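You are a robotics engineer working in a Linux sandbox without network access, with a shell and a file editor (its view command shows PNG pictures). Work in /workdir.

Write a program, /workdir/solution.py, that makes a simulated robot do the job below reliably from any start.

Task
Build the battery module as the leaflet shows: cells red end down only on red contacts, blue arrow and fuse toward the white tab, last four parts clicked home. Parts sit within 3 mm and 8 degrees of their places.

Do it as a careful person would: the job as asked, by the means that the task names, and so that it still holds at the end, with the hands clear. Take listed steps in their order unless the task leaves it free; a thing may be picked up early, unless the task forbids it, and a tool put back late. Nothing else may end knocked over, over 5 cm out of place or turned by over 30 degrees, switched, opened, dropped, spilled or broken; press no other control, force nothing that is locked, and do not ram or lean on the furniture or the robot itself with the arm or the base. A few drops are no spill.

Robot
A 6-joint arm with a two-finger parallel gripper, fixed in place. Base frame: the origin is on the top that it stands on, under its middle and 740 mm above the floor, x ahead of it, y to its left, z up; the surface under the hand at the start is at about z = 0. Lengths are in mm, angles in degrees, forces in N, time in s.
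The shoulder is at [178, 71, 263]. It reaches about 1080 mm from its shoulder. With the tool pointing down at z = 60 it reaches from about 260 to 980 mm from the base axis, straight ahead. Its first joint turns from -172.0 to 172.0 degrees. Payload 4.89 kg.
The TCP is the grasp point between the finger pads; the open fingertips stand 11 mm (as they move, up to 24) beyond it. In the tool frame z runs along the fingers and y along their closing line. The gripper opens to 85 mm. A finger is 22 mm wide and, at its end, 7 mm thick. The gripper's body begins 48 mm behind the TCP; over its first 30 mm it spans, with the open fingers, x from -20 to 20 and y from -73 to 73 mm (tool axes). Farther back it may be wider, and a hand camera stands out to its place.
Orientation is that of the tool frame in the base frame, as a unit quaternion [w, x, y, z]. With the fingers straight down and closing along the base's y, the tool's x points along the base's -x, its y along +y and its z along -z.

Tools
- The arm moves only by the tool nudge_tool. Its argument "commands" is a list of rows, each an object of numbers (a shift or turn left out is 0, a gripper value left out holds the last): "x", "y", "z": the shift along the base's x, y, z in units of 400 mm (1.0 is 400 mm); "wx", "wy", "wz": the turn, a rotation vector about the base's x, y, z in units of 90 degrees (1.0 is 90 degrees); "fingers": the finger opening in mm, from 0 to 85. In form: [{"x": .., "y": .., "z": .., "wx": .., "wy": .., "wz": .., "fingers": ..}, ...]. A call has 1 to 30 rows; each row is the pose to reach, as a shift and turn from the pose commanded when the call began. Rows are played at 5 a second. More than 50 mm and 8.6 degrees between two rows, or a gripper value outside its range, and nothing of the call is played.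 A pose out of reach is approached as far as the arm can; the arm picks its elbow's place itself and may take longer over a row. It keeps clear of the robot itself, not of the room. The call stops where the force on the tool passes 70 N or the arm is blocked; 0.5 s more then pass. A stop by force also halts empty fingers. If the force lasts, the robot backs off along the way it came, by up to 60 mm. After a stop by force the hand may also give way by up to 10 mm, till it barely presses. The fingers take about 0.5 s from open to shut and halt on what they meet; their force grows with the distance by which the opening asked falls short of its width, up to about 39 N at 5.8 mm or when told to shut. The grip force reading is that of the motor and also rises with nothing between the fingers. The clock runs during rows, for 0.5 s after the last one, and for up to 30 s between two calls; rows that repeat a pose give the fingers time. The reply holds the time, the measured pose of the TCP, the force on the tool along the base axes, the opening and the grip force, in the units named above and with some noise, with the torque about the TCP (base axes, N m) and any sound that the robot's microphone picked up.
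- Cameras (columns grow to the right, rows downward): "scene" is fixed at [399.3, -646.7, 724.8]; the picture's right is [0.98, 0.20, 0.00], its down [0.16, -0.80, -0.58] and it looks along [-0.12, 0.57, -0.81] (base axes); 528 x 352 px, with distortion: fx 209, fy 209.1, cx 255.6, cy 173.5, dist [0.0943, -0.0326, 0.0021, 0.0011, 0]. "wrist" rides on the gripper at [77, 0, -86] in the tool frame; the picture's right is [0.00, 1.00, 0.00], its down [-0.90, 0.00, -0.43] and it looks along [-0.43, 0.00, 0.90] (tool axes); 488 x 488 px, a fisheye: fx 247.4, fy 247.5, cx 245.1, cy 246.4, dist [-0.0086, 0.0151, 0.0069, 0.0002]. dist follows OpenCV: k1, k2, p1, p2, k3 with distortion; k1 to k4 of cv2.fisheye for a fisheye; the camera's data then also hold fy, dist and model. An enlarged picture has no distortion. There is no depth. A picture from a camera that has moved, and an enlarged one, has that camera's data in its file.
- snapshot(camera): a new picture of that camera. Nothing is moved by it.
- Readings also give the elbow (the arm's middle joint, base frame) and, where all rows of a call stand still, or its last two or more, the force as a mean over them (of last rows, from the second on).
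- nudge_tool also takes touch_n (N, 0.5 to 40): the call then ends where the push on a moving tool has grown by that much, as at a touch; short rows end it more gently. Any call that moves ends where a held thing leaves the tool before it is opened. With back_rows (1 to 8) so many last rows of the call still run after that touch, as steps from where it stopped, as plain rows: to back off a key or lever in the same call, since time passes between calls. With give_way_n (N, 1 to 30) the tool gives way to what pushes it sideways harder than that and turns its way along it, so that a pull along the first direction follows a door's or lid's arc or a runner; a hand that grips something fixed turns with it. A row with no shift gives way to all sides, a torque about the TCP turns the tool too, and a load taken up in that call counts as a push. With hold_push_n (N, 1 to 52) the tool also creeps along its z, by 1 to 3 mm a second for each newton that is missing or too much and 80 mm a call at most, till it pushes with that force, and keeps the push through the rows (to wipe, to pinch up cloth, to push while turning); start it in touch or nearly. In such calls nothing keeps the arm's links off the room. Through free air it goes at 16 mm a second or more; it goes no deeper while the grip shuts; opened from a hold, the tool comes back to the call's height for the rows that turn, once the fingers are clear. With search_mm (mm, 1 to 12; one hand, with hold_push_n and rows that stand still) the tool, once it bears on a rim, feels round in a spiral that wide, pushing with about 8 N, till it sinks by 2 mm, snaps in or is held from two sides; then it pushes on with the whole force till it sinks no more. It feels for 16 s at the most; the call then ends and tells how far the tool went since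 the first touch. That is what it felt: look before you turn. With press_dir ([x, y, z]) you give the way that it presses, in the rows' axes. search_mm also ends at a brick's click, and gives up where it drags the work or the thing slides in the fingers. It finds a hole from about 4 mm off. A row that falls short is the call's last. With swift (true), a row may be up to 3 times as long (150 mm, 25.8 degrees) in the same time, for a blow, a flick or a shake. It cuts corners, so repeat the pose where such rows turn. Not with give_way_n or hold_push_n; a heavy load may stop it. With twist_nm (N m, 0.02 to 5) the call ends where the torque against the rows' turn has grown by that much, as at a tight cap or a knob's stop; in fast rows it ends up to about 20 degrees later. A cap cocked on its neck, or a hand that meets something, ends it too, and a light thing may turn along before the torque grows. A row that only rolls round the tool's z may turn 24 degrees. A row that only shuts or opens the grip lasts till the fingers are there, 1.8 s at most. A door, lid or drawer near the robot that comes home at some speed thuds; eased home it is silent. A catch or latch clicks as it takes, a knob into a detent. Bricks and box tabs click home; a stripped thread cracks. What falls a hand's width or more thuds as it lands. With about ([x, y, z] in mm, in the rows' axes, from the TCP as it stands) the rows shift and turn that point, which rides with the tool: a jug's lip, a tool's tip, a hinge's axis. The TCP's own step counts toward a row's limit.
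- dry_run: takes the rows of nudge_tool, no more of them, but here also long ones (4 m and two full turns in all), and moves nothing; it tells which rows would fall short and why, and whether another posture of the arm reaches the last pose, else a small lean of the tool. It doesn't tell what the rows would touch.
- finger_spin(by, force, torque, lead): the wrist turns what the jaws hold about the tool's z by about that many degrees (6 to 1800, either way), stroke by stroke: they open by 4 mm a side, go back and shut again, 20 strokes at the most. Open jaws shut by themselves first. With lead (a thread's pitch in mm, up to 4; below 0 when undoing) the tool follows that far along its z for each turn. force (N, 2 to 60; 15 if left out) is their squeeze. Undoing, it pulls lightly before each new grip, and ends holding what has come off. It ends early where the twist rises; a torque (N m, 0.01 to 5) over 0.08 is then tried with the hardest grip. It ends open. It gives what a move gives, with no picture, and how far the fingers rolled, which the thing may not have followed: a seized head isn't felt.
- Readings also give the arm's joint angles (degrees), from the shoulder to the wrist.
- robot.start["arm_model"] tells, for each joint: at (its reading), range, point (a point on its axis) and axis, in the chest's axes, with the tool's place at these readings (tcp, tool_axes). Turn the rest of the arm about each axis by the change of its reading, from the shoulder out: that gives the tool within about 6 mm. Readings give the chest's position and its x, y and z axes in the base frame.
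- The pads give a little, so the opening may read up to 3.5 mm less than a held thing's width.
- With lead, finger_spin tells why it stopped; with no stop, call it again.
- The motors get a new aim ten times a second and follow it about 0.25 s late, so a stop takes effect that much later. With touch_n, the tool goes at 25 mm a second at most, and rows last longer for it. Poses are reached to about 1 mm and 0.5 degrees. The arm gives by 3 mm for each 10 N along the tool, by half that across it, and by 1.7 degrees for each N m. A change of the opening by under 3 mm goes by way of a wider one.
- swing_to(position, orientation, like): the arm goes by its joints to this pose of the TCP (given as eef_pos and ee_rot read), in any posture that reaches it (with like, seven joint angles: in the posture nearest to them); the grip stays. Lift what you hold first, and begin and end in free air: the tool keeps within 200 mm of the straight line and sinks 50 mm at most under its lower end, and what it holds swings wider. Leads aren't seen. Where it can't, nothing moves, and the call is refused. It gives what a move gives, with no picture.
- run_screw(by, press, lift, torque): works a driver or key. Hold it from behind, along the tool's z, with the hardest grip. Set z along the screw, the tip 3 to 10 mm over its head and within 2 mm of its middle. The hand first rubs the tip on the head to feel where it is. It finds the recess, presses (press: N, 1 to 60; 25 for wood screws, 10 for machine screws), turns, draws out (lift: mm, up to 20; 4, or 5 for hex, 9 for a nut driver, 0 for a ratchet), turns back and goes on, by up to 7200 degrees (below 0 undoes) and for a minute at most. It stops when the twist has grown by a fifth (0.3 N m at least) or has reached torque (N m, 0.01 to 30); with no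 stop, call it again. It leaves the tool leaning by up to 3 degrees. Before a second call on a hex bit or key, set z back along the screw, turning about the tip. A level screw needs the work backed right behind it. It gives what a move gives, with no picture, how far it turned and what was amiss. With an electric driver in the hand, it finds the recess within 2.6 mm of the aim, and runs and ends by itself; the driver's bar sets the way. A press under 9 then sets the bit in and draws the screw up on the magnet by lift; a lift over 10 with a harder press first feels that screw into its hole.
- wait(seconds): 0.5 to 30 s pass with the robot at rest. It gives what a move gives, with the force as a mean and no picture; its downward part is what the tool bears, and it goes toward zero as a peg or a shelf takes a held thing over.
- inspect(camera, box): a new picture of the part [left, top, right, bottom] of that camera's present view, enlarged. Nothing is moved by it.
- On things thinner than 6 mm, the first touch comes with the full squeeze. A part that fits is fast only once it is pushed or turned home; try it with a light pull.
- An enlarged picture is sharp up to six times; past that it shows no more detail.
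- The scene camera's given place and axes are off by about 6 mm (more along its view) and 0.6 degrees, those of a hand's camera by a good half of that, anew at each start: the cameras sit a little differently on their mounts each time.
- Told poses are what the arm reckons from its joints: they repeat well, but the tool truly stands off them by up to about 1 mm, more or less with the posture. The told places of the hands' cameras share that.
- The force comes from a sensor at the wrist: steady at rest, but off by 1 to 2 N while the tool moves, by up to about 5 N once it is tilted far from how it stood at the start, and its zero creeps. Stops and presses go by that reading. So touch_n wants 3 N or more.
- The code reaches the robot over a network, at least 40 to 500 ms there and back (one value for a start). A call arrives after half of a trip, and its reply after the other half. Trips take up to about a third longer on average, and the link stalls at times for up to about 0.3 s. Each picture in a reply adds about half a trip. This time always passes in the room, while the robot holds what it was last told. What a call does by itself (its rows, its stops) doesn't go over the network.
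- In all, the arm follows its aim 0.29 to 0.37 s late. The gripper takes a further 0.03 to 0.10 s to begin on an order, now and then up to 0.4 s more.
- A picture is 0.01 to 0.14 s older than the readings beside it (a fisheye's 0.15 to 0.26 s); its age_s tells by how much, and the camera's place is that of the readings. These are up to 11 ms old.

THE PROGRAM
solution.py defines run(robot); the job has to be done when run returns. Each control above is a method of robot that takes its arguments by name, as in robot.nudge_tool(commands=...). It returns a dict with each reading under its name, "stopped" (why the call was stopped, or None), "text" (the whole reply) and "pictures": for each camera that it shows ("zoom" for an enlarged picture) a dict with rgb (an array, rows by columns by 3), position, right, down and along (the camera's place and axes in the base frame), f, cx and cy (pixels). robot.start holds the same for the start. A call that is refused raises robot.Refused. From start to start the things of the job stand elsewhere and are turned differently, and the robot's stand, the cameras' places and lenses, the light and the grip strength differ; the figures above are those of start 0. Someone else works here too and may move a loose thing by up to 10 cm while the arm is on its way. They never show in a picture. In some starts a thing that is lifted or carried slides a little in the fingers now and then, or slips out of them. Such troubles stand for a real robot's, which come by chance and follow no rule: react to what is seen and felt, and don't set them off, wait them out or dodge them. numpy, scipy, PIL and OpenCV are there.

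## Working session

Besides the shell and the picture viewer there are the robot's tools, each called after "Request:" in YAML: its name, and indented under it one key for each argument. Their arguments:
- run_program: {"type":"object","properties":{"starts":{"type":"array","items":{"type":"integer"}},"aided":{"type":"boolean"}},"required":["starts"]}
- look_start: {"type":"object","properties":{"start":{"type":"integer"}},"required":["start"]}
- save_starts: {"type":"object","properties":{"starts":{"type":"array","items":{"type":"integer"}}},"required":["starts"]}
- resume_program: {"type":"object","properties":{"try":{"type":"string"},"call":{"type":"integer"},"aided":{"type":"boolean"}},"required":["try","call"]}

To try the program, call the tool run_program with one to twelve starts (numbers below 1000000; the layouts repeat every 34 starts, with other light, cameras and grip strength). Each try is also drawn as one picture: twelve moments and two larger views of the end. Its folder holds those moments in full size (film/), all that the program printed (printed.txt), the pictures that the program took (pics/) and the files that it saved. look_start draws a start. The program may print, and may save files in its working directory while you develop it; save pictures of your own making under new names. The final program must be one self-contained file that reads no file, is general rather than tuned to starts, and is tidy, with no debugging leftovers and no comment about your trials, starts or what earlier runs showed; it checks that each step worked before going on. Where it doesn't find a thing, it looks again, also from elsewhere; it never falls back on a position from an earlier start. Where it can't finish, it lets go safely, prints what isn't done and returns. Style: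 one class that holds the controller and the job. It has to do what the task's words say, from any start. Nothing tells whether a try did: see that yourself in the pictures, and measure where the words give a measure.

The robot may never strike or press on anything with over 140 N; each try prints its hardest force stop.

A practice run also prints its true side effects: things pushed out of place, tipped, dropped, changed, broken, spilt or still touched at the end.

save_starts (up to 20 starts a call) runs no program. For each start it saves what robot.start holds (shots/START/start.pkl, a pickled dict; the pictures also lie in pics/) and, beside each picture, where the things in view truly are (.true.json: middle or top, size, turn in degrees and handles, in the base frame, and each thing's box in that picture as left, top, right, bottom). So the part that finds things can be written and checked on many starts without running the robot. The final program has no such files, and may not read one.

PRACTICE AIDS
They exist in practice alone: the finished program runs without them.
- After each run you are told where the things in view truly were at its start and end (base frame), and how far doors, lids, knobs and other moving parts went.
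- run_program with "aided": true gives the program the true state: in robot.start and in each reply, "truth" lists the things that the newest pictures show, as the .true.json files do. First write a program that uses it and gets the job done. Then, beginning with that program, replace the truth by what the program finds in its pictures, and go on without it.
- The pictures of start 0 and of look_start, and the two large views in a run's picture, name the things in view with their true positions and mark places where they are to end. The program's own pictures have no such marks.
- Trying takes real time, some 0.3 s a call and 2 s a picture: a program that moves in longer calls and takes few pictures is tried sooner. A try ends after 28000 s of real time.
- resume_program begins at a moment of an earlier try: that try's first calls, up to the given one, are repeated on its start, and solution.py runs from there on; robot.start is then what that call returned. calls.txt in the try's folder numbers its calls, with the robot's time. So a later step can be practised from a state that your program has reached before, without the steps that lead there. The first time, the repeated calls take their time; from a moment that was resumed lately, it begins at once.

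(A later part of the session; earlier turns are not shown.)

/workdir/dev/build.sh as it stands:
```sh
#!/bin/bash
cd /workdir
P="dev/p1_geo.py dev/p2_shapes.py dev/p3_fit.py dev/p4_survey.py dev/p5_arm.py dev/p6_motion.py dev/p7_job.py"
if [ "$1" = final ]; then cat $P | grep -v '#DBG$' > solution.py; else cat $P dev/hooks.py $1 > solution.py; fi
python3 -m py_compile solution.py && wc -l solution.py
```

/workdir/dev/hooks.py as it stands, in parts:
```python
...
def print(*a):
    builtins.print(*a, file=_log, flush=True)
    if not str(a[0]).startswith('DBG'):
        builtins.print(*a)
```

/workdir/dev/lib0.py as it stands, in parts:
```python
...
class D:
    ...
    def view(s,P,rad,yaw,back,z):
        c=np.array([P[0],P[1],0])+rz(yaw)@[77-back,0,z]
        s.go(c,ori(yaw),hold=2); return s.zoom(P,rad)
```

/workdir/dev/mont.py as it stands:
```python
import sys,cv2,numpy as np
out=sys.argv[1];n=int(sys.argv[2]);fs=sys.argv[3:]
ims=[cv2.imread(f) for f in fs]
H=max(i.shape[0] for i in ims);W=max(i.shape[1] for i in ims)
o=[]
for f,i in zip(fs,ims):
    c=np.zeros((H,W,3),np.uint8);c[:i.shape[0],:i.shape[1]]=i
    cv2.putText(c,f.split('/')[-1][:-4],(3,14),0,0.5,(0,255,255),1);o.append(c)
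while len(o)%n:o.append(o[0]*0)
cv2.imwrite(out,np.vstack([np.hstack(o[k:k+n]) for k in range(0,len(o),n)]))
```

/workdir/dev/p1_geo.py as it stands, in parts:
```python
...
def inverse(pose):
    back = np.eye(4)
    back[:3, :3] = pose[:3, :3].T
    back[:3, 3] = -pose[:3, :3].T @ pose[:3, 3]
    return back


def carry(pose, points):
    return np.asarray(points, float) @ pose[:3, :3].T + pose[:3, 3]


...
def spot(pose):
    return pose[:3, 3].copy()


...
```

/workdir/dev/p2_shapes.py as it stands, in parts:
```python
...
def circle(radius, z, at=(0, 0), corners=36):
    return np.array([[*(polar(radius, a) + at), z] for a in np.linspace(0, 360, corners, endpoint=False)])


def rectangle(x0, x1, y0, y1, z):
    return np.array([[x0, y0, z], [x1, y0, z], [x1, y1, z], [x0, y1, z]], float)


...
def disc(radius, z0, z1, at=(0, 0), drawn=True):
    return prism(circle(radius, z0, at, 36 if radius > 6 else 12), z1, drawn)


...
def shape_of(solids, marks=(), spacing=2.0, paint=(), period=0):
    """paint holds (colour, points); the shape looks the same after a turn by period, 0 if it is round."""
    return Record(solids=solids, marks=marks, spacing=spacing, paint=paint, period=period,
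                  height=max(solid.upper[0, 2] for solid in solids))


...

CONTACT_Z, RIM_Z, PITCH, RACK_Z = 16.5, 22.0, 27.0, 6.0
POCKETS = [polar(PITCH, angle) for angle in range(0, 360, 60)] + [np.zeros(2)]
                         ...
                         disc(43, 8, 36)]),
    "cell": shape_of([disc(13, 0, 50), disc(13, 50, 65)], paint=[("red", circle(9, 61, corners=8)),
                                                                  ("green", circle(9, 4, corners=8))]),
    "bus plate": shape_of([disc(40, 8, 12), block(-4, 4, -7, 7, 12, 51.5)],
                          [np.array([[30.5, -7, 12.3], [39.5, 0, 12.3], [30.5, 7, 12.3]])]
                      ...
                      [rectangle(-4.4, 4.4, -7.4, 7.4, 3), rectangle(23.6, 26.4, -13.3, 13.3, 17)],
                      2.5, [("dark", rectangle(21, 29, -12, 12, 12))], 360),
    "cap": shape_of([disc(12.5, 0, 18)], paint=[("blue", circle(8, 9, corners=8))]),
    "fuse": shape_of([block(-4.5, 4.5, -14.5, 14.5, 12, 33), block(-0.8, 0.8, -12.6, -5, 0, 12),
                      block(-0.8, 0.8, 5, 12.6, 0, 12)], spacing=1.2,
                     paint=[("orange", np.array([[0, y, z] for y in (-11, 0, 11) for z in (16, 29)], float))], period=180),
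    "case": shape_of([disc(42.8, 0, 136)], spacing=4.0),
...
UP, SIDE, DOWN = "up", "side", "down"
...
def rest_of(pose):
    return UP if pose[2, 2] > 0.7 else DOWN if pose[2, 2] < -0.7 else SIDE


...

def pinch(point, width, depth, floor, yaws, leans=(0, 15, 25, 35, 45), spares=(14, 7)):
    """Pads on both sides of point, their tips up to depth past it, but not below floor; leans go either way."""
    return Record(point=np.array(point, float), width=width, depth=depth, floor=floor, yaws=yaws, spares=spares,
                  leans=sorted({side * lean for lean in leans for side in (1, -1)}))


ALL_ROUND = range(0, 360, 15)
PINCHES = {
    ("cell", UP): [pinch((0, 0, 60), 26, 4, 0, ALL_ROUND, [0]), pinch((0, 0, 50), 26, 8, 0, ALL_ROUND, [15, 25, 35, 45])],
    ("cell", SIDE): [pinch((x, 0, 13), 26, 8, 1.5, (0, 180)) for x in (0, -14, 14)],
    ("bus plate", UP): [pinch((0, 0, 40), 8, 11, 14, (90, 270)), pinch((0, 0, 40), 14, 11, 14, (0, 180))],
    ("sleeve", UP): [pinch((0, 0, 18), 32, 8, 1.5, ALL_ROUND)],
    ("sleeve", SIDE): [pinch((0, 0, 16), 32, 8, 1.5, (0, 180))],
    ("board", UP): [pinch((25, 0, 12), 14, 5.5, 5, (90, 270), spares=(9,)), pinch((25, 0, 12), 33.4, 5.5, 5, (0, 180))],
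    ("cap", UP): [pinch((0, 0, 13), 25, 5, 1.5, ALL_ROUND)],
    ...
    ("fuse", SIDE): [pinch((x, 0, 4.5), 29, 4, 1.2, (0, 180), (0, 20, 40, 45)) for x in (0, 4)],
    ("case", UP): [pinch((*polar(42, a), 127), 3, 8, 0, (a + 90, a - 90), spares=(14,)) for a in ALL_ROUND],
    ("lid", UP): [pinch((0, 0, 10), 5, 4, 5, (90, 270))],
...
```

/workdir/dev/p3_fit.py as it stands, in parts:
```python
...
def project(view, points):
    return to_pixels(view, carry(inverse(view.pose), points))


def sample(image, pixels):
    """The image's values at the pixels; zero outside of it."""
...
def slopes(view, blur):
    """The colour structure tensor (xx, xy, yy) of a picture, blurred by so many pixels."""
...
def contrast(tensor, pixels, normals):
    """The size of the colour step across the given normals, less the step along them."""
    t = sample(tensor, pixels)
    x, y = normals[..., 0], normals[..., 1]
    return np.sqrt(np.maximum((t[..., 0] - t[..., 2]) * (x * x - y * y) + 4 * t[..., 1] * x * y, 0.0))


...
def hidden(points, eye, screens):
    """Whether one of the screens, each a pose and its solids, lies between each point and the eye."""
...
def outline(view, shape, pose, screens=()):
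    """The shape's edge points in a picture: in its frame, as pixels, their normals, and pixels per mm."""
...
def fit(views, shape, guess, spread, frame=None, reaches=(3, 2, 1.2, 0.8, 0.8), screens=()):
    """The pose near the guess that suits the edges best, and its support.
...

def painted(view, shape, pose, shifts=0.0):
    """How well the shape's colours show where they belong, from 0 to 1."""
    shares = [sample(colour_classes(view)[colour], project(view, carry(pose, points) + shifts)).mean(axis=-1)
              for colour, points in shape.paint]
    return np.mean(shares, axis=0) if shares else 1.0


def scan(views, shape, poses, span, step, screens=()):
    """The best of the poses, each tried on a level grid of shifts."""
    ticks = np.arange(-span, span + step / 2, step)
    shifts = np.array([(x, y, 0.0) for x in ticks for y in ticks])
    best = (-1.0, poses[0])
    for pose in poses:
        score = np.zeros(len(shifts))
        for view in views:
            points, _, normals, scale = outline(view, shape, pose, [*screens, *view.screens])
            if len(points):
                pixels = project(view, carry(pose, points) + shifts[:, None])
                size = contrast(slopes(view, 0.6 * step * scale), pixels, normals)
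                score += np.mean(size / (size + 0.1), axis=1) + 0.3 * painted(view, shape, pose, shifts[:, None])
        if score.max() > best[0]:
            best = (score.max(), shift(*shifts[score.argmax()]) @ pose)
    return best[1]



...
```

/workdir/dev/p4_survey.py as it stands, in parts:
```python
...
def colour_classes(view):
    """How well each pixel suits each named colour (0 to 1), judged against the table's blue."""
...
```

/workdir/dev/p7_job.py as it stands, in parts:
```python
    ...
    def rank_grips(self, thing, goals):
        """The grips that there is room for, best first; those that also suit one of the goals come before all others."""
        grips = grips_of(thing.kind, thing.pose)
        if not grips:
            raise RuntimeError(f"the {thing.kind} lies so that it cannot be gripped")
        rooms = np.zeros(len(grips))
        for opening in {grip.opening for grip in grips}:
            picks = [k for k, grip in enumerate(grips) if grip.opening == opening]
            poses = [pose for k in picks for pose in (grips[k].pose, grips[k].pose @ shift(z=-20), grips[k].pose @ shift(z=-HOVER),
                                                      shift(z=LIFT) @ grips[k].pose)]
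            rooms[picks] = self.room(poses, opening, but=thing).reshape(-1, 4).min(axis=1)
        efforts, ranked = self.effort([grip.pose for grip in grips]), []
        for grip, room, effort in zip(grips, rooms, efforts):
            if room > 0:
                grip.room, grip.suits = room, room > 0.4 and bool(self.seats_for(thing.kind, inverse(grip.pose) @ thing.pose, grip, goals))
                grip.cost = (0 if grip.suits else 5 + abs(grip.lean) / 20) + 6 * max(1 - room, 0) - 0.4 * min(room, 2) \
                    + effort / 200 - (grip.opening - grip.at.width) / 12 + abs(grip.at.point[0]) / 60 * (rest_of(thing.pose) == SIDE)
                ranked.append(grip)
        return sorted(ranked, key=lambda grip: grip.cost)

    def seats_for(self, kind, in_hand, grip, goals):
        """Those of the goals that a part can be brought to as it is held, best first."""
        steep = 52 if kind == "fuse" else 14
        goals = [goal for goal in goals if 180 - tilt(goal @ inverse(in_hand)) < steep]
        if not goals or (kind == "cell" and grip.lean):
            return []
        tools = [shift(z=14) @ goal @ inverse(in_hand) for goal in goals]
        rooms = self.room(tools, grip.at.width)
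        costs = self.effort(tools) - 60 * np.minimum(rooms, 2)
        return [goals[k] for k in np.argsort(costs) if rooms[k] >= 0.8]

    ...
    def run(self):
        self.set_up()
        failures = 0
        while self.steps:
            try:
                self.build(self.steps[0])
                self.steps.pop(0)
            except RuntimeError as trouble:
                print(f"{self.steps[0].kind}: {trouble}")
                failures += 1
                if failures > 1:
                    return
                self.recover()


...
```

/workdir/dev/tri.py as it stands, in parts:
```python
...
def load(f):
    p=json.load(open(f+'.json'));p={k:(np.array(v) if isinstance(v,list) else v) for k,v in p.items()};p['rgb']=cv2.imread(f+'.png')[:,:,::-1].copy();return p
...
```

```bash
cd /workdir; cat runs/012_start0/log.txt | cut -c1-230; ls runs/012_start0
```

```text
DBG stock [('bus plate', 286, -85, 0.84)] missing {}
DBG cal 0.98 [ 449.3 -259.     0. ] 89.92193538773779 [-0.  -1.6  5.8] [-0.  -0.1  0. ]
DBG stock [('bus plate', 288, -88, 0.84)] missing {}
DBG 1 t53 locate cell 0.91 [ 425.6 -374.6   32.5] tilt 0.0 [0.91, 0.64]
DBG grip cell lean 0 room 3.0 suits True open 40
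DBG 2 t56 locate cell 0.83 [ 425.6 -374.5   32.5] tilt 0.0 [0.83, 0.69]
DBG squeeze gap 26.0 F [-0.4  0.   0.9] off [-0.1 -0.2  0.2]
DBG 3 t67 in hand cell 0.79 [ 425.4 -244.3   84.9] tilt 1.0 [-1.5  0.1  0.3] [ 0.5 -0.7  0. ]
DBG over [ 0.8 -0.1  0.1] [-0.3 -0.4 -0.4]
DBG felt [0 0] [-0.4  0.1 -1.1] [-0.4  0.3  0.5] stopped in row 11: the force on the tool changed by as much as was asked; the commanded pose now lies on the row's line, as far along as the tool got False
DBG 4 t77 built cell 0.87 [ 425.  -246.3   48.4] tilt 0.4 [-0.8 -0.7 -0.6] [ 0.3 -0.3  0.2]
DBG 5 t80 locate cell 0.93 [ 558.8 -339.7   32.5] tilt 0.0 [0.93, 0.73]
DBG grip cell lean 0 room 2.53 suits True open 40
DBG 6 t83 locate cell 0.93 [ 558.8 -339.6   32.5] tilt 0.0 [0.93, 0.48]
DBG squeeze gap 25.6 F [ 0.4 -0.1  0.8] off [ 0.1  0.3 -0.1]
DBG reply time: 93.5 eef_pos: [539.3, -330.8, 247.7] ee_rot: [0.0, -0. | stopped in row 7: the held thing left the tool; the commanded pose is now the measured one | []
cell: the part has left the fingers
DBG stock [] missing {}
DBG 7 t117 locate cell 0.89 [617.6 -92.6  38.5] tilt 0.0 [0.6, 0.89]
DBG grip cell lean 0 room 3.0 suits True open 40
DBG 8 t119 locate cell 0.81 [617.6 -92.4  38.5] tilt 0.0 [0.58, 0.81]
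DBG squeeze gap 26.0 F [ 0.  -0.1  0.7] off [-0.1  0.1  0.4]
DBG 9 t131 in hand cell 0.75 [ 449.6 -286.3   84.7] tilt 0.6 [-0.7 -0.5  0.8] [ 0.5 -0.3 -0. ]
DBG over [ 0.4 -0.  -0.6] [-0.1 -0.3 -0.8]
DBG felt [0 0] [-0.5 -0.  -1.6] [-0.2  0.4  3. ] None False
DBG 10 t141 built cell 0.84 [ 448.7 -285.4   48.1] tilt 0.3 [-0.5  0.5 -0.9] [-0.2 -0.1 -0. ]
DBG 11 t144 locate cell 0.88 [ 704.2 -134.1   38.5] tilt 0.0 [0.67, 0.88]
DBG grip cell lean 0 room 3.0 suits True open 40
DBG 12 t147 locate cell 0.81 [ 704.1 -134.    38.5] tilt 0.0 [0.56, 0.81]
DBG squeeze gap 26.0 F [-0.5 -0.3  1.1] off [ 0.8  0.1 -0.2]
DBG 13 t159 in hand cell 0.73 [ 472.5 -245.3   84.4] tilt 0.5 [-0.6  0.2  0.7] [ 0.2 -0.3  0. ]
DBG over [-0.3 -0.5 -0.1] [-0.2 -0.6 -0.3]
DBG felt [0 0] [ 0.5 -0.1 -1.2] [-0.2  0.1  2.8] None False
DBG 14 t168 built cell 0.82 [ 473.  -245.1   48.7] tilt 0.2 [ 0.3  0.3 -0.3] [-0.2  0.   0. ]
DBG 15 t171 locate cell 0.77 [ 585.  -364.9   12.2] tilt 95.9 [0.73]
DBG grip cell lean 25 room 0.68 suits False open 40
DBG 16 t174 locate cell 0.80 [ 584.9 -364.8   13. ] tilt 90.0 [0.8]
cell: the cell is not where it was seen
calls.txt
d001.jpg
d001.pkl
d002.jpg
d002.pkl
d003.jpg
d003.pkl
d004.jpg
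d004.pkl
d005.jpg
d005.pkl
d006.jpg
d006.pkl
d007.jpg
d007.pkl
d008.jpg
d008.pkl
d009.jpg
d009.pkl
d010.jpg
d010.pkl
d011.jpg
d011.pkl
d012.jpg
d012.pkl
d013.jpg
d013.pkl
d014.jpg
d014.pkl
d015.jpg
d015.pkl
d016.jpg
d016.pkl
film
film.png
log.txt
pics
printed.txt
solution.py
```

```bash
cd /workdir; cd runs/012_start0; python3 ../../dev/mont.py ../../dev/m.png 4 d002.jpg d003.jpg d004.jpg d006.jpg d009.jpg d014.jpg d015.jpg d016.jpg; sed -n 44,66p calls.txt | cut -c1-200
```

```text
44 69.1 s nudge_tool
45 72.1 s nudge_tool
46 73.7 s nudge_tool
47 75.4 s nudge_tool
48 75.5 s dry_run
49 77.1 s nudge_tool
50 77.2 s inspect
51 77.6 s dry_run
52 79.6 s nudge_tool
53 79.7 s snapshot
54 79.9 s inspect
55 80.9 s dry_run
56 83.0 s nudge_tool
57 83.1 s inspect
58 84.9 s nudge_tool
59 88.2 s nudge_tool
60 89.7 s nudge_tool
61 91.5 s nudge_tool
62 91.7 s dry_run
63 93.5 s nudge_tool
64 95.6 s nudge_tool
65 95.8 s dry_run
66 100.9 s nudge_tool
```

View /workdir/dev/m.png

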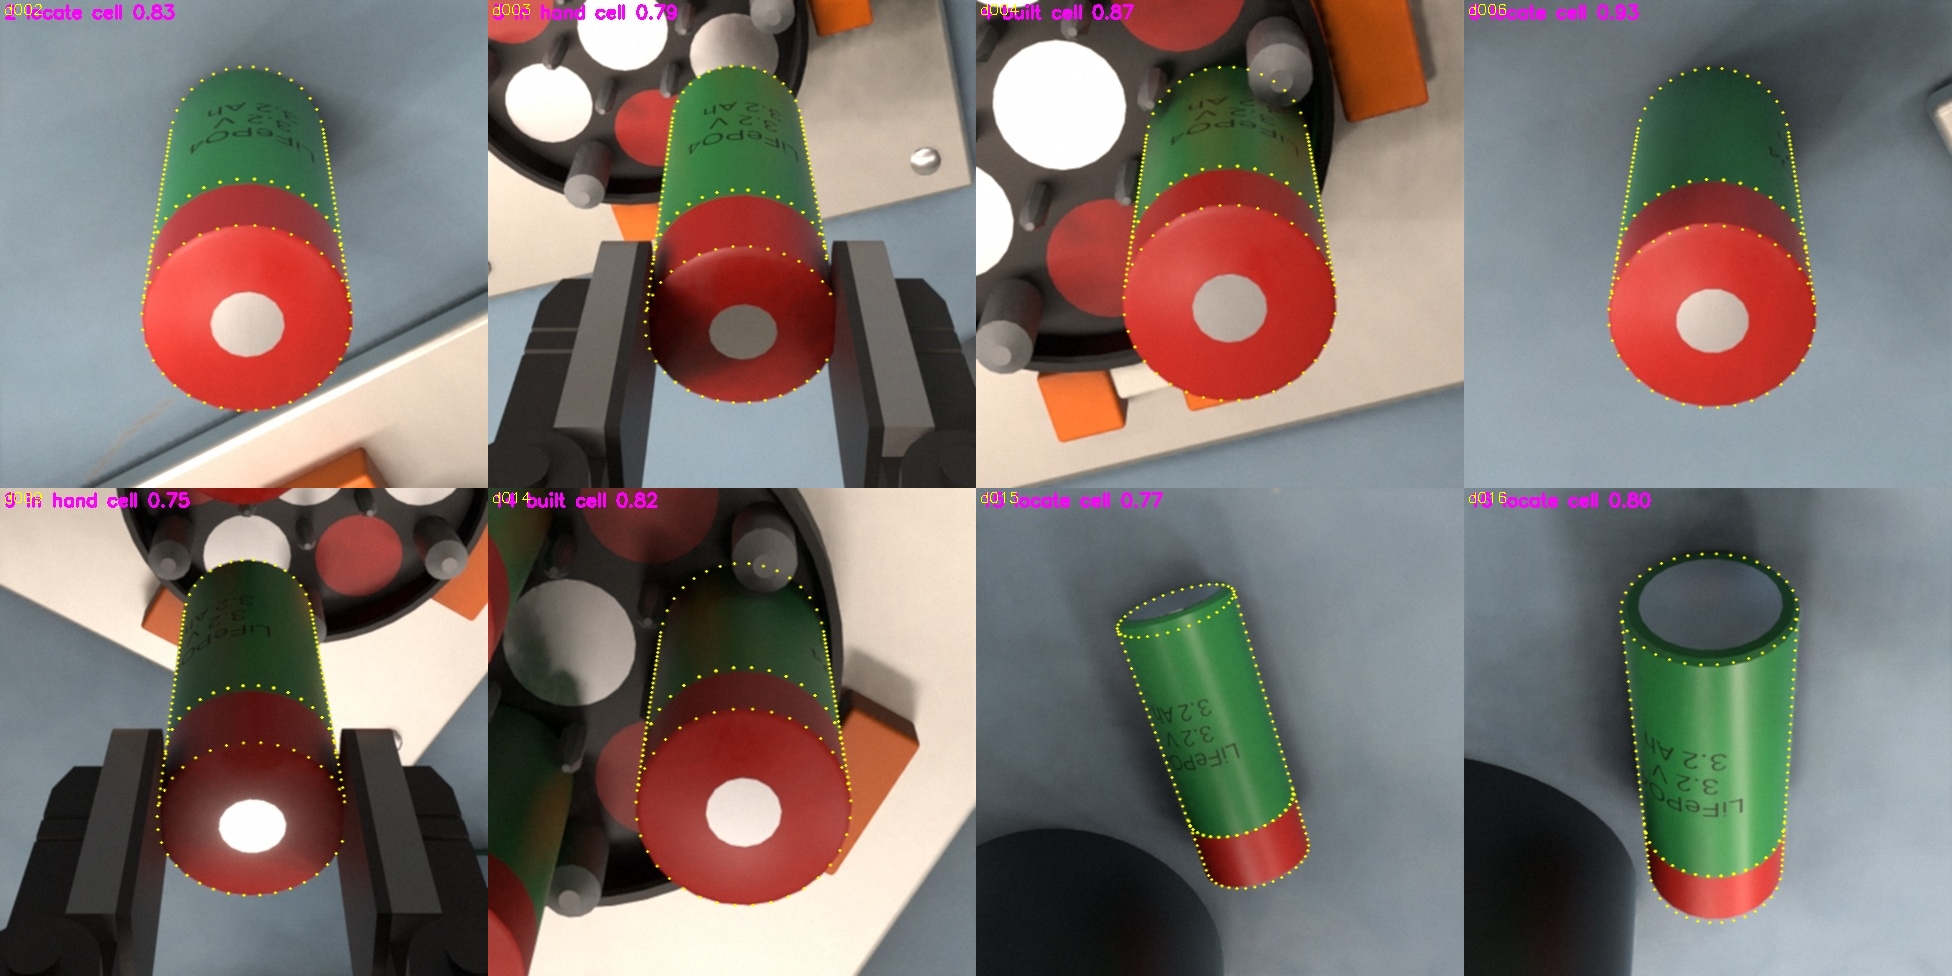

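```bash
cd /workdir; cat >> dev/env.py <<'E'
def loadd(f):
    d=pickle.load(open(f,'rb'));d['views']=[Record(**w,slopes={},classes={}) for w in d['views']];return d
def sharp(V,sh,p,screens=()):
    t=[]
    for v in V:
        _,px,n,sc=outline(v,sh,p,[*screens,*v.screens]);c=contrast(slopes(v,0.2*sc),px,n);t.append(np.mean(c/(c+0.1)))
    return np.mean(t)
def tune(sets,make,P,spread=[2,2,0,0,0,3],steps=(0.4,0.4,0.2,0.2,0.1,0.1)):
    for step in steps:
        for d in sets: d['pose']=fit(d['views'],make(**P),d['pose'],spread,reaches=(1.2,0.8),screens=d['screens'])[0]
        for k in P:
            sc=[np.mean([sharp(d['views'],make(**{**P,k:P[k]+j*step}),d['pose'],d['screens']) for d in sets]) for j in(-2,-1,0,1,2)];P[k]=round(P[k]+(np.argmax(sc)-2)*step,2)
    print({k:float(v) for k,v in P.items()},[round(fit(d['views'],make(**P),d['pose'],spread,screens=d['screens'])[1],2) for d in sets])
E
python3 - <<'E'
exec(open('/workdir/dev/env.py').read())
sets=[loadd(f'/workdir/runs/012_start0/d{k:03d}.pkl') for k in (2,6,8,12,16)]
tune(sets,lambda r,z0,b,z1,dr,dz,br:shape_of([disc(r,z0,b),disc(r,b,z1)],[circle(dr,dz),circle(br,-0.1)],1.5),dict(r=13,z0=0.3,b=51,z1=64.7,dr=4.6,dz=65.3,br=10.5))
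E
```

```text
{'r': 13.0, 'z0': 1.8, 'b': 52.0, 'z1': 65.2, 'dr': 4.5, 'dz': 66.1, 'br': 11.3} [0.94, 0.94, 0.89, 0.89, 0.81]
```

```bash
cd /workdir; python3 - <<'E'
s=open('dev/p2_shapes.py').read()
s=s.replace("= 16.5, 22.0","= 16.0, 22.0")
a=s.index('    "cell": shape_of');b=s.index('    "bus plate": shape_of')
s=s[:a]+'''    "cell": shape_of([disc(13, 0.7, 51.3), disc(13, 51.3, 64.8)], [circle(4.5, 65.3, corners=18)],
                     paint=[("red", np.vstack([circle(13.2, 58), circle(9, 65)])), ("green", circle(13.2, 28))]),
'''+s[b:]
s=s.replace("rectangle(21, 29, -12, 12, 12))","rectangle(20.5, 29.5, -12, 12, 17.1))").replace("circle(8, 9, corners=8)","np.vstack([circle(8, 18.1, corners=8), circle(12.7, 9, corners=8)])")
s=s.replace("np.array([[0, y, z] for y in (-11, 0, 11) for z in (16, 29)], float)","np.array(list(itertools.product((-4.6, 4.6), (-11, 0, 11), (16, 29))))")
s=s.replace('''def pinch(point, width, depth, floor, yaws, leans=(0, 15, 25, 35, 45), spares=(14, 7)):
    """Pads on both sides of point, their tips up to depth past it, but not below floor; leans go either way."""
    return Record(point=np.array(point, float), width=width, depth=depth, floor=floor, yaws=yaws, spares=spares,
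''','''def pinch(point, width, depth, floor, yaws, leans=(0, 15, 25, 35, 45), spares=(14, 7), charge=0.0):
    """Pads on both sides of point, their tips up to depth past it, but not below floor; leans go either way."""
    return Record(point=np.array(point, float), width=width, depth=depth, floor=floor, yaws=yaws, spares=spares, charge=charge,
''')
s=s.replace('''[pinch((0, 0, 60), 26, 4, 0, ALL_ROUND, [0]), pinch((0, 0, 50), 26, 8, 0, ALL_ROUND, [15, 25, 35, 45])]''','''[pinch((0, 0, 50), 26, 10, 0, ALL_ROUND), pinch((0, 0, 59), 26, 6, 0, ALL_ROUND, [0], charge=1)]''')
s=s.replace("(0, 180)) for x in (0, -14, 14)]","(0, 180), charge=abs(x) / 50) for x in (0, -14, 14)]")
s=s.replace("pinch((25, 0, 12), 33.4, 5.5, 5, (0, 180))","pinch((25, 0, 12), 33.4, 5.5, 5, (0, 180), charge=1)")
s=s.replace("pinch((0, 0, 40), 14, 11, 14, (0, 180))","pinch((0, 0, 40), 14, 14, 14, (0, 180), charge=0.5)").replace("8, 11, 14, (90, 270)","8, 14, 14, (90, 270)")
s=s.replace("pinch((0, 0, 18), 32, 8,","pinch((0, 0, 16), 32, 10,").replace("127), 3, 8, 0","124), 3, 10, 0")
open('dev/p2_shapes.py','w').write(s)
s=open('dev/p3_fit.py').read()
a=s.index('def painted');b=s.index('def scan')
s=s[:a]+'''def painted(view, shape, pose, shifts=0.0):
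    """How well the shape's colours show where they belong, from 0 to 1."""
    shares, eye = [], carry(inverse(pose), spot(view.pose))
    for colour, points in shape.paint:
        points = points[~hidden(points, eye, [(np.eye(4), shape.solids)])]
        if len(points):
            shares.append(sample(colour_classes(view)[colour], project(view, carry(pose, points) + shifts)).mean(axis=-1))
    return np.mean(shares, axis=0) if shares else 1.0


'''+s[b:]
open('dev/p3_fit.py','w').write(s)
s=open('dev/p7_job.py').read()
s=s.replace(" + abs(grip.at.point[0]) / 60 * (rest_of(thing.pose) == SIDE)"," + grip.at.charge")
s=s.replace('''        if not goals or (kind == "cell" and grip.lean):''','''        if not goals or (kind == "cell" and (grip.lean or (len(self.built) >= 3 and grip.at.point[2] < 55))):''')
s=s.replace("failures > 1","failures > 3")
open('dev/p7_job.py','w').write(s)
E
dev/build.sh
```

```text
1446 solution.py
```

Request:
run_program:
  starts: [0]
  aided: true

```text
start 0: the program ran to its end; ended at 781 s after 533 calls; force stops 0; side effects: none; picture: runs/013_start0/film.png
truly, at the start (base frame, mm): green battery cell middle [849.0, -414.0, 33.0], turned 20.0 degrees; green battery cell middle [705.0, -135.0, 39.0], turned 153.0 degrees; green battery cell middle [559.0, -341.0, 33.0], turned -110.0 degrees; green battery cell middle [426.0, -375.0, 33.0], turned -34.0 degrees; green battery cell middle [721.0, -75.0, 39.0], turned -138.0 degrees; green battery cell middle [669.0, -84.0, 39.0], turned -115.0 degrees; green battery cell middle [618.0, -93.0, 39.0], turned -92.0 degrees; bus plate middle [288.0, -94.0, 27.0], turned -65.0 degrees; spacer sleeve middle [379.0, -119.0, 13.0], turned 22.0 degrees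; guard board middle [303.0, -393.0, 10.0], turned 107.0 degrees; retainer cap middle [120.0, -272.0, 9.0], turned 162.0 degrees; orange fuse middle [273.0, -219.0, 5.0], turned 128.0 degrees; module case middle [585.0, -448.0, 68.0], turned -93.0 degrees; module lid middle [168.0, -379.0, 7.0], turned -84.0 degrees; contact base middle [450.0, -256.0, 22.0], turned 180.0 degrees; board rest middle [300.0, -310.0, 5.0], turned 180.0 degrees
truly, at the end (base frame, mm): module case middle [450.0, -259.0, 93.0], turned -91.0 degrees; module lid middle [450.0, -259.0, 162.0], turned -90.0 degrees; contact base middle [450.0, -256.0, 22.0], turned -180.0 degrees; board rest middle [300.0, -310.0, 5.0], turned 180.0 degrees; fuse block middle [195.0, -245.0, 9.0], turned 180.0 degrees; cell rack middle [674.0, -112.0, 9.0], turned -170.0 degrees; module leaflet middle [292.0, -576.0, 133.0], turned 179.0 degrees
cell: there is no clear way
fuse: the fingers missed the fuse
```

```bash
cd /workdir; sed -i 's/self.force, self.reading\[.stopped.\], self.clicked)/self.force, bool(self.reading["stopped"]), self.clicked)/' dev/p7_job.py; cat runs/013_start0/log.txt | sed 's/stopped in row \([0-9]*\): the force on.*tool got/touch/; s/^DBG //' | grep -v "locate cell\|^grip cell" | cut -c1-260
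```

```text
stock [('bus plate', 283, -86, 0.83)] missing {}
cal 0.98 [ 449.3 -259.     0. ] 89.97173388971984 [ 0.  -2.7  6.3] [-0.2 -0.1 -0. ]
stock [('bus plate', 284, -88, 0.84)] missing {}
squeeze gap 26.0 F [-0.1 -0.2  0.7] off [-0.4  0.4  0.9]
3 t66 in hand cell 0.92 [ 425.7 -245.    83.6] tilt 0.2 [-1.   0.6  1. ] [ 0.2 -0.3 -0. ]
over [-0.1  0.4  0.4] [-0.4 -0.1 -0.4]
felt [0 0] [ 0.3 -0.3 -1.3] [0.  0.3 1.3] touch False
4 t76 built cell 0.93 [ 426.  -246.4   48.3] tilt 0.3 [ 0.2 -0.8 -0.1] [ 0.3 -0.2 -0. ]
squeeze gap 26.0 F [-0.3 -0.4  0.6] off [ 0.6  0.5 -0.1]
7 t94 in hand cell 0.91 [ 448.1 -285.9   82.2] tilt 0.5 [-0.1  0.7  2.3] [ 0.2 -0.4  0. ]
over [ 0.4  0.5 -0.2] [-0.2 -0.5 -0.2]
felt [0 0] [ 0.3 -0.2 -1.2] [-0.9  0.3  3.3] None False
8 t104 built cell 0.92 [ 449.2 -286.8   48.5] tilt 0.3 [ 0.1 -0.7  0.1] [ 0.1 -0.3  0.7]
squeeze gap 26.0 F [ 0.  -0.7  0.5] off [ 0.4  0.1 -0.2]
11 t121 in hand cell 0.90 [ 471.7 -244.9   82.4] tilt 0.4 [0.4 1.  2.2] [0.1 0.3 0. ]
over [ 0.6 -0.3 -0.3] [-0.3 -0.3 -0.5]
felt [0 0] [-0.4  0.3 -1.3] [-0.4  0.5  3.6] None False
12 t131 built cell 0.90 [ 472.2 -245.6   47.8] tilt 0.3 [-0.3 -0.1 -0.6] [ 0.  -0.3  0. ]
squeeze gap 26.0 F [-0.2 -0.5  0.4] off [-0.1  0.1 -0.3]
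15 t149 in hand cell 0.89 [ 598.5 -258.3   76. ] tilt 0.3 [-0.2  1.3  1.3] [ 0.  -0.4 -0. ]
squeeze gap 26.0 F [-0.7 -1.7  1.7] off [-0.  -0.1  0.4]
16 t164 in hand cell 0.97 [ 597.8 -258.5   70.6] tilt 90.8 [-0.7  0.7  0.8] [ 0.1  0.7 -0.2]
squeeze gap 26.0 F [-0.1 -1.1  1.1] off [-0.2 -0.1  0.7]
17 t180 in hand cell 0.93 [ 597.8 -258.9   56.9] tilt 179.2 [0.2 1.  0.2] [-0.4 -0.1 -0.8]
squeeze gap 26.0 F [-0.4 -0.2  0.8] off [-0.1  0.1  0.1]
20 t206 in hand cell 0.80 [ 449.3 -231.6  130. ] tilt 179.3 [-0.9  0.5  0.2] [ 0.1  0.6 -0. ]
over [ 0.5 -0.4 -0.2] [-0.1 -0.1 -0.2]
felt [0 0] [ 0.4  0.1 13.5] [-0.3  0.  -0.8] None False
21 t217 built cell 0.82 [ 449.3 -232.    48.4] tilt 179.7 [-0.2  0.1  0. ] [ 0.  -0.3  0. ]
squeeze gap 25.6 F [-0.4 -0.1  1.1] off [ 0.  -0.2 -0.1]
24 t236 in hand cell 0.90 [ 599.7 -258.7   76. ] tilt 0.3 [0.2 0.6 1.2] [ 0.2 -0.1  0. ]
squeeze gap 25.6 F [-0.6 -0.1 -1.5] off [-0.2 -1.   0.6]
25 t251 in hand cell 0.96 [ 598.2 -256.7   69.2] tilt 90.7 [-0.3  0.2  2.6] [ 0.1  0.7 -0.2]
squeeze gap 25.6 F [-0.7  0.  -1.4] off [-0.3 -0.2  0.1]
26 t267 in hand cell 0.88 [ 598.4 -258.    55.9] tilt 179.5 [-0.2  0.6  2. ] [0.1 0.  0.3]
squeeze gap 26.0 F [-0.4  0.   0.8] off [0.1 0.3 0.3]
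29 t293 in hand cell 0.87 [ 427.1 -272.8  128.9] tilt 178.0 [-1.4  0.6  1. ] [-0.2  1.4  0. ]
over [-0.5  0.6  0.2] [ 0.3 -0.2 -0.6]
felt [0 0] [ 0.2 -0.  12.9] [ 0.2  0.  -0.8] None False
30 t303 built cell 0.80 [ 425.9 -272.5   48.6] tilt 179.5 [0.  0.2 0.2] [-0.4  0.1  0. ]
squeeze gap 26.0 F [-0.3 -0.1  0.5] off [ 0.1 -0.1 -0.3]
33 t322 in hand cell 0.92 [ 600.1 -258.9   75.4] tilt 0.4 [0.1 0.6 1.7] [ 0.  -0.3  0. ]
squeeze gap 26.0 F [-1.  -0.6 -1.6] off [ 0.5 -0.3 -0.1]
34 t336 in hand cell 0.97 [ 599.  -257.7   70.1] tilt 90.3 [-0.3  0.5  2.8] [ 0.1  0.5 -0.1]
squeeze gap 26.0 F [-0.5 -1.  -1.4] off [0.  0.3 0.1]
35 t352 in hand cell 0.72 [ 598.4 -258.5   57.6] tilt 179.4 [0.2 0.1 0.9] [-0.   0.4 -0. ]
squeeze gap 26.0 F [-0.2 -0.2  0.6] off [-0.3  0.2  0.3]
38 t376 in hand cell 0.88 [ 473.7 -271.9  129.3] tilt 178.9 [-1.8  0.7  1.2] [ 0.1  1.3 -0. ]
over [ 0.1 -0.3  0.3] [ 0.2 -0.6 -0.3]
felt [0 0] [ 0.3  0.  12.1] [-0.2 -0.3 -0.4] None False
39 t387 built cell 0.81 [ 472.8 -272.2   48.5] tilt 179.6 [-0.1  0.3  0.1] [ 0.2 -0.4  0. ]
squeeze gap 26.0 F [0.2 0.4 1.4] off [-0.1 -0.4  0.6]
cell: there is no clear way
42 t409 in hand cell 0.89 [ 660.  -288.7   77.2] tilt 1.1 [-0.2  0.3  0.7] [ 0.8 -0.2 -0. ]
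stock [] missing {}
squeeze gap 25.6 F [-0.2 -0.5  0.7] off [0.1 0.4 0.5]
45 t450 in hand cell 0.91 [ 449.4 -259.2  130. ] tilt 0.5 [0.1 0.2 0.7] [ 0.4 -0.   0. ]
over [ 0.3  0.2 -0.2] [ 0.4  0.  -1. ]
felt [0 0] [ 0.2 -0.3 12.4] [ 0.2 -0.1 -0.5] None False
46 t460 built cell 0.83 [ 449.1 -258.7   48.5] tilt 0.3 [-0.   0.2  0.1] [-0.3 -0.2  0. ]
47 t463 locate bus plate 0.90 [287.2 -92.9  25.8] tilt 0.0 [0.9]
grip bus plate lean -15 room 1.81 suits False open 22
48 t465 locate bus plate 0.88 [287.3 -92.9  25.8] tilt 0.0 [0.88]
squeeze gap 8.0 F [ 0.  -0.9  1.6] off [0.1 0.1 0.3]
49 t477 in hand bus plate 0.81 [ 479.6 -108.1   70.2] tilt 0.4 [0.  0.4 0.5] [-0.1  0.4  0.1]
50 t488 locate bus plate 0.85 [ 479.1 -109.6   25.8] tilt 0.0 [0.85]
grip bus plate lean 0 room 3.0 suits True open 22
51 t490 locate bus plate 0.85 [ 479.1 -109.5   25.8] tilt 0.0 [0.85]
squeeze gap 8.0 F [ 0.2  0.1 -0.1] off [ 0.3  0.  -0.5]
52 t504 in hand bus plate 0.79 [ 447.2 -258.8  123.1] tilt 0.6 [-1.3 -0.6  0.9] [0.2 0.5 0. ]
over [ 0.  -0.3  0.1] [ 0.   0.2 -0.4]
felt [0 0] [ 0.4  0.8 -1.2] [-0.8  0.3  4.8] None False
53 t513 built bus plate 0.86 [ 449.8 -258.4   97.5] tilt 0.2 [ 0.5  0.8 -1.2] [ 0.2 -0.   0.2]
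54 t516 locate sleeve 0.71 [ 378.2 -117.7   13. ] tilt 0.0 [0.71]
grip sleeve lean 0 room 3.0 suits True open 46
55 t519 locate sleeve 0.68 [ 378.2 -117.8   13. ] tilt 0.0 [0.68]
squeeze gap 31.6 F [-0.3 -0.2 -0.1] off [0.3 0.5 0.4]
56 t530 in hand sleeve 0.59 [ 449.1 -258.7  155.2] tilt 1.0 [ 0.1 -0.4  0.5] [ 0.1  1.1 -0. ]
over [-0.4  0.9  0.9] [-0.5 -0.5 -0.4]
felt [0 0] [ 0.5 -0.7  1. ] [-0.4  0.1  0.8] touch False
57 t541 built sleeve 0.84 [ 450.2 -258.6   97.3] tilt 0.2 [ 0.4 -0.2  0.6] [0.1 0.1 0.2]
58 t543 locate board 0.71 [ 303. -392.   10.] tilt 0.0 [0.71]
grip board lean 0 room 3.0 suits True open 23
59 t550 locate board 0.64 [ 302.7 -391.8    9. ] tilt 0.3 [0.62]
squeeze gap 13.2 F [ 0.  -0.3  0.5] off [0.7 0.2 0.2]
60 t562 in hand board 0.62 [ 450.3 -257.5  145.3] tilt 0.6 [-0.3  0.8  6.9] [-0.1 -0.  -0.4]
over [-0.5 -0.5  0. ] [ 0.   0.  -0.5]
felt [0 0] [0.5 0.  0.6] [-0.8 -0.1  0.6] touch False
61 t572 built board 0.73 [ 450.2 -258.6  119.7] tilt 0.1 [ 0.5 -0.2 -0.1] [-0.1 -0.   0.2]
62 t575 locate cap 0.92 [ 119.  -270.1    9. ] tilt 0.0 [0.92]
grip cap lean -15 room 2.23 suits False open 39
63 t578 locate cap 0.89 [ 119.2 -270.2    9. ] tilt 0.0 [0.89]
squeeze gap 24.8 F [-0.2 -0.4  1.1] off [-0.  -0.2  0.4]
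64 t592 in hand cap 0.35 [ 479.6 -108.7   54.1] tilt 0.1 [-0.6  0.5  0.5] [-0.   0.3 -0. ]
65 t603 locate cap 0.91 [ 479.6 -108.5    9. ] tilt 0.0 [0.91]
grip cap lean 0 room 3.0 suits True open 39
66 t606 locate cap 0.91 [ 479.5 -108.4    9. ] tilt 0.0 [0.91]
squeeze gap 24.8 F [-0.5  0.1  0.2] off [0.5 0.3 0.5]
67 t617 in hand cap 0.83 [ 450.9 -258.7  149.8] tilt 0.8 [-1.3  0.9  2.3] [-0.  -0.9  0. ]
over [ 0.8  0.8 -0.4] [ 0.4  0.5 -0.5]
felt [0 0] [ 0.  -0.4  7.1] [-0.4 -0.1  0.5] touch False
felt [1.2 0. ] [ 0.9 -0.2  7.3] [-0.5 -0.5  1.3] touch False
felt [0.  1.2] [0.3 1.7 3.6] [-0.2  0.2  0.5] touch False
pressed [ 1.  -1.  -0.6] [-0.8  0.4  5.1] 0.0, 1.0]] touch
68 t636 built cap 0.95 [ 448.9 -260.8  122.4] tilt 0.7 [-0.8 -2.3  0.7] [ 0.3 -0.5  0.2]
69 t639 locate fuse 0.75 [ 273.2 -218.2    1.6] tilt 89.4 [0.69]
grip fuse lean -45 room 2.08 suits True open 43
70 t644 locate fuse 0.75 [ 272.3 -217.9    4.5] tilt 90.0 [0.75]
squeeze gap 42.8 F [ 1.1  0.6 -1.1] off [-0.6  0.8  0.9]
fuse: the fingers missed the fuse
stock [] missing {}
71 t672 locate fuse 0.85 [ 251.7 -213.5    0. ] tilt 92.0 [0.77]
grip fuse lean 40 room 1.22 suits True open 43
72 t675 locate fuse 0.77 [ 252.6 -212.3    3.7] tilt 90.0 [0.63]
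squeeze gap 28.8 F [ 0.2  0.9 -0.4] off [0.1 0.  0.1]
73 t689 in hand fuse 0.85 [ 449.7 -234.9  159.2] tilt 3.3 [-1.8  0.1 -0.7] [ 0.  -3.6 -0. ]
over [0.2 0.9 0.6] [-0.2 -0.5  1.7]
felt [0 0] [0.6 0.1 5.5] [-0.3 -0.3  3.7] touch False
pressed [  0.9  -0.6 -12.8] [-2.3  4.8 27.3] w a turn about the tool's z of: [130.0, -210.0] chest position: [-0.1, 0.2, 262.9] chest axes: [[1.0, 0.0, 0.0004], [0.0, 1.0, -0.0002], [-0.0004, 0.0002, 1.0]]
74 t710 built fuse 0.25 [ 449.5 -233.1  128.7] tilt 0.7 [-0.4  0.4 -2.5] [-0.5 -0.5 -0.5]
75 t713 locate case 0.62 [ 583.9 -446.9   68. ] tilt 0.0 [0.62]
grip case lean 0 room 3.0 suits True open 17
76 t716 locate case 0.56 [ 583.9 -446.9   68. ] tilt 0.0 [0.56]
squeeze gap 3.2 F [-0.2  0.2  0.5] off [ 0.2  0.5 -0.1]
77 t727 in hand case 0.64 [ 448.4 -259.   232.9] tilt 0.7 [ 0.8 -2.   1.9] [ 0.7  0.  -0. ]
over [0.3 0.5 0. ] [-0.2 -0.2 -1.1]
felt [0 0] [ 0.3 -0.3  0.7] [ 1.  -0.5  1. ] touch False
pressed [ 0.1 -1.  -8.7] [-5.8  4.1 38.1] w a turn about the tool's z of: [140.0, -210.0] chest position: [-0.1, 0.2, 262.9] chest axes: [[1.0, 0.0, 0.0005], [0.0, 1.0, -0.0003], [-0.0005, 0.0003, 1.0]]
78 t748 built case 0.77 [ 449.  -258.1   92. ] tilt 0.2 [-0.5  1.   2. ] [0.  0.2 0.2]
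79 t752 locate lid 0.83 [ 167.3 -377.9    7. ] tilt 0.0 [0.83]
grip lid lean 0 room 2.09 suits True open 19
80 t755 locate lid 0.82 [ 167.2 -377.8    7. ] tilt 0.0 [0.82]
squeeze gap 6.0 F [ 0.2 -0.2  0. ] off [ 0.3  0.1 -0.7]
81 t767 in hand lid 0.77 [ 449.  -258.4  183.2] tilt 0.4 [-0.1 -0.2  0.8] [ 0.   0.1 -0.4]
over [-0.3 -0.3 -0.4] [ 0.   0.3 -0.1]
felt [0 0] [0.6 0.  5.6] [-0.5  0.3  1.3] touch False
pressed [ 0.5 -0.8 -1.4] [-0.8 -0.9  1.8]  snap, pop touch
82 t780 built lid 0.49 [ 449.5 -259.   156.3] tilt 1.4 [ 0.3 -0.7  0.3] [ 1.4  0.1 -0.7]
```

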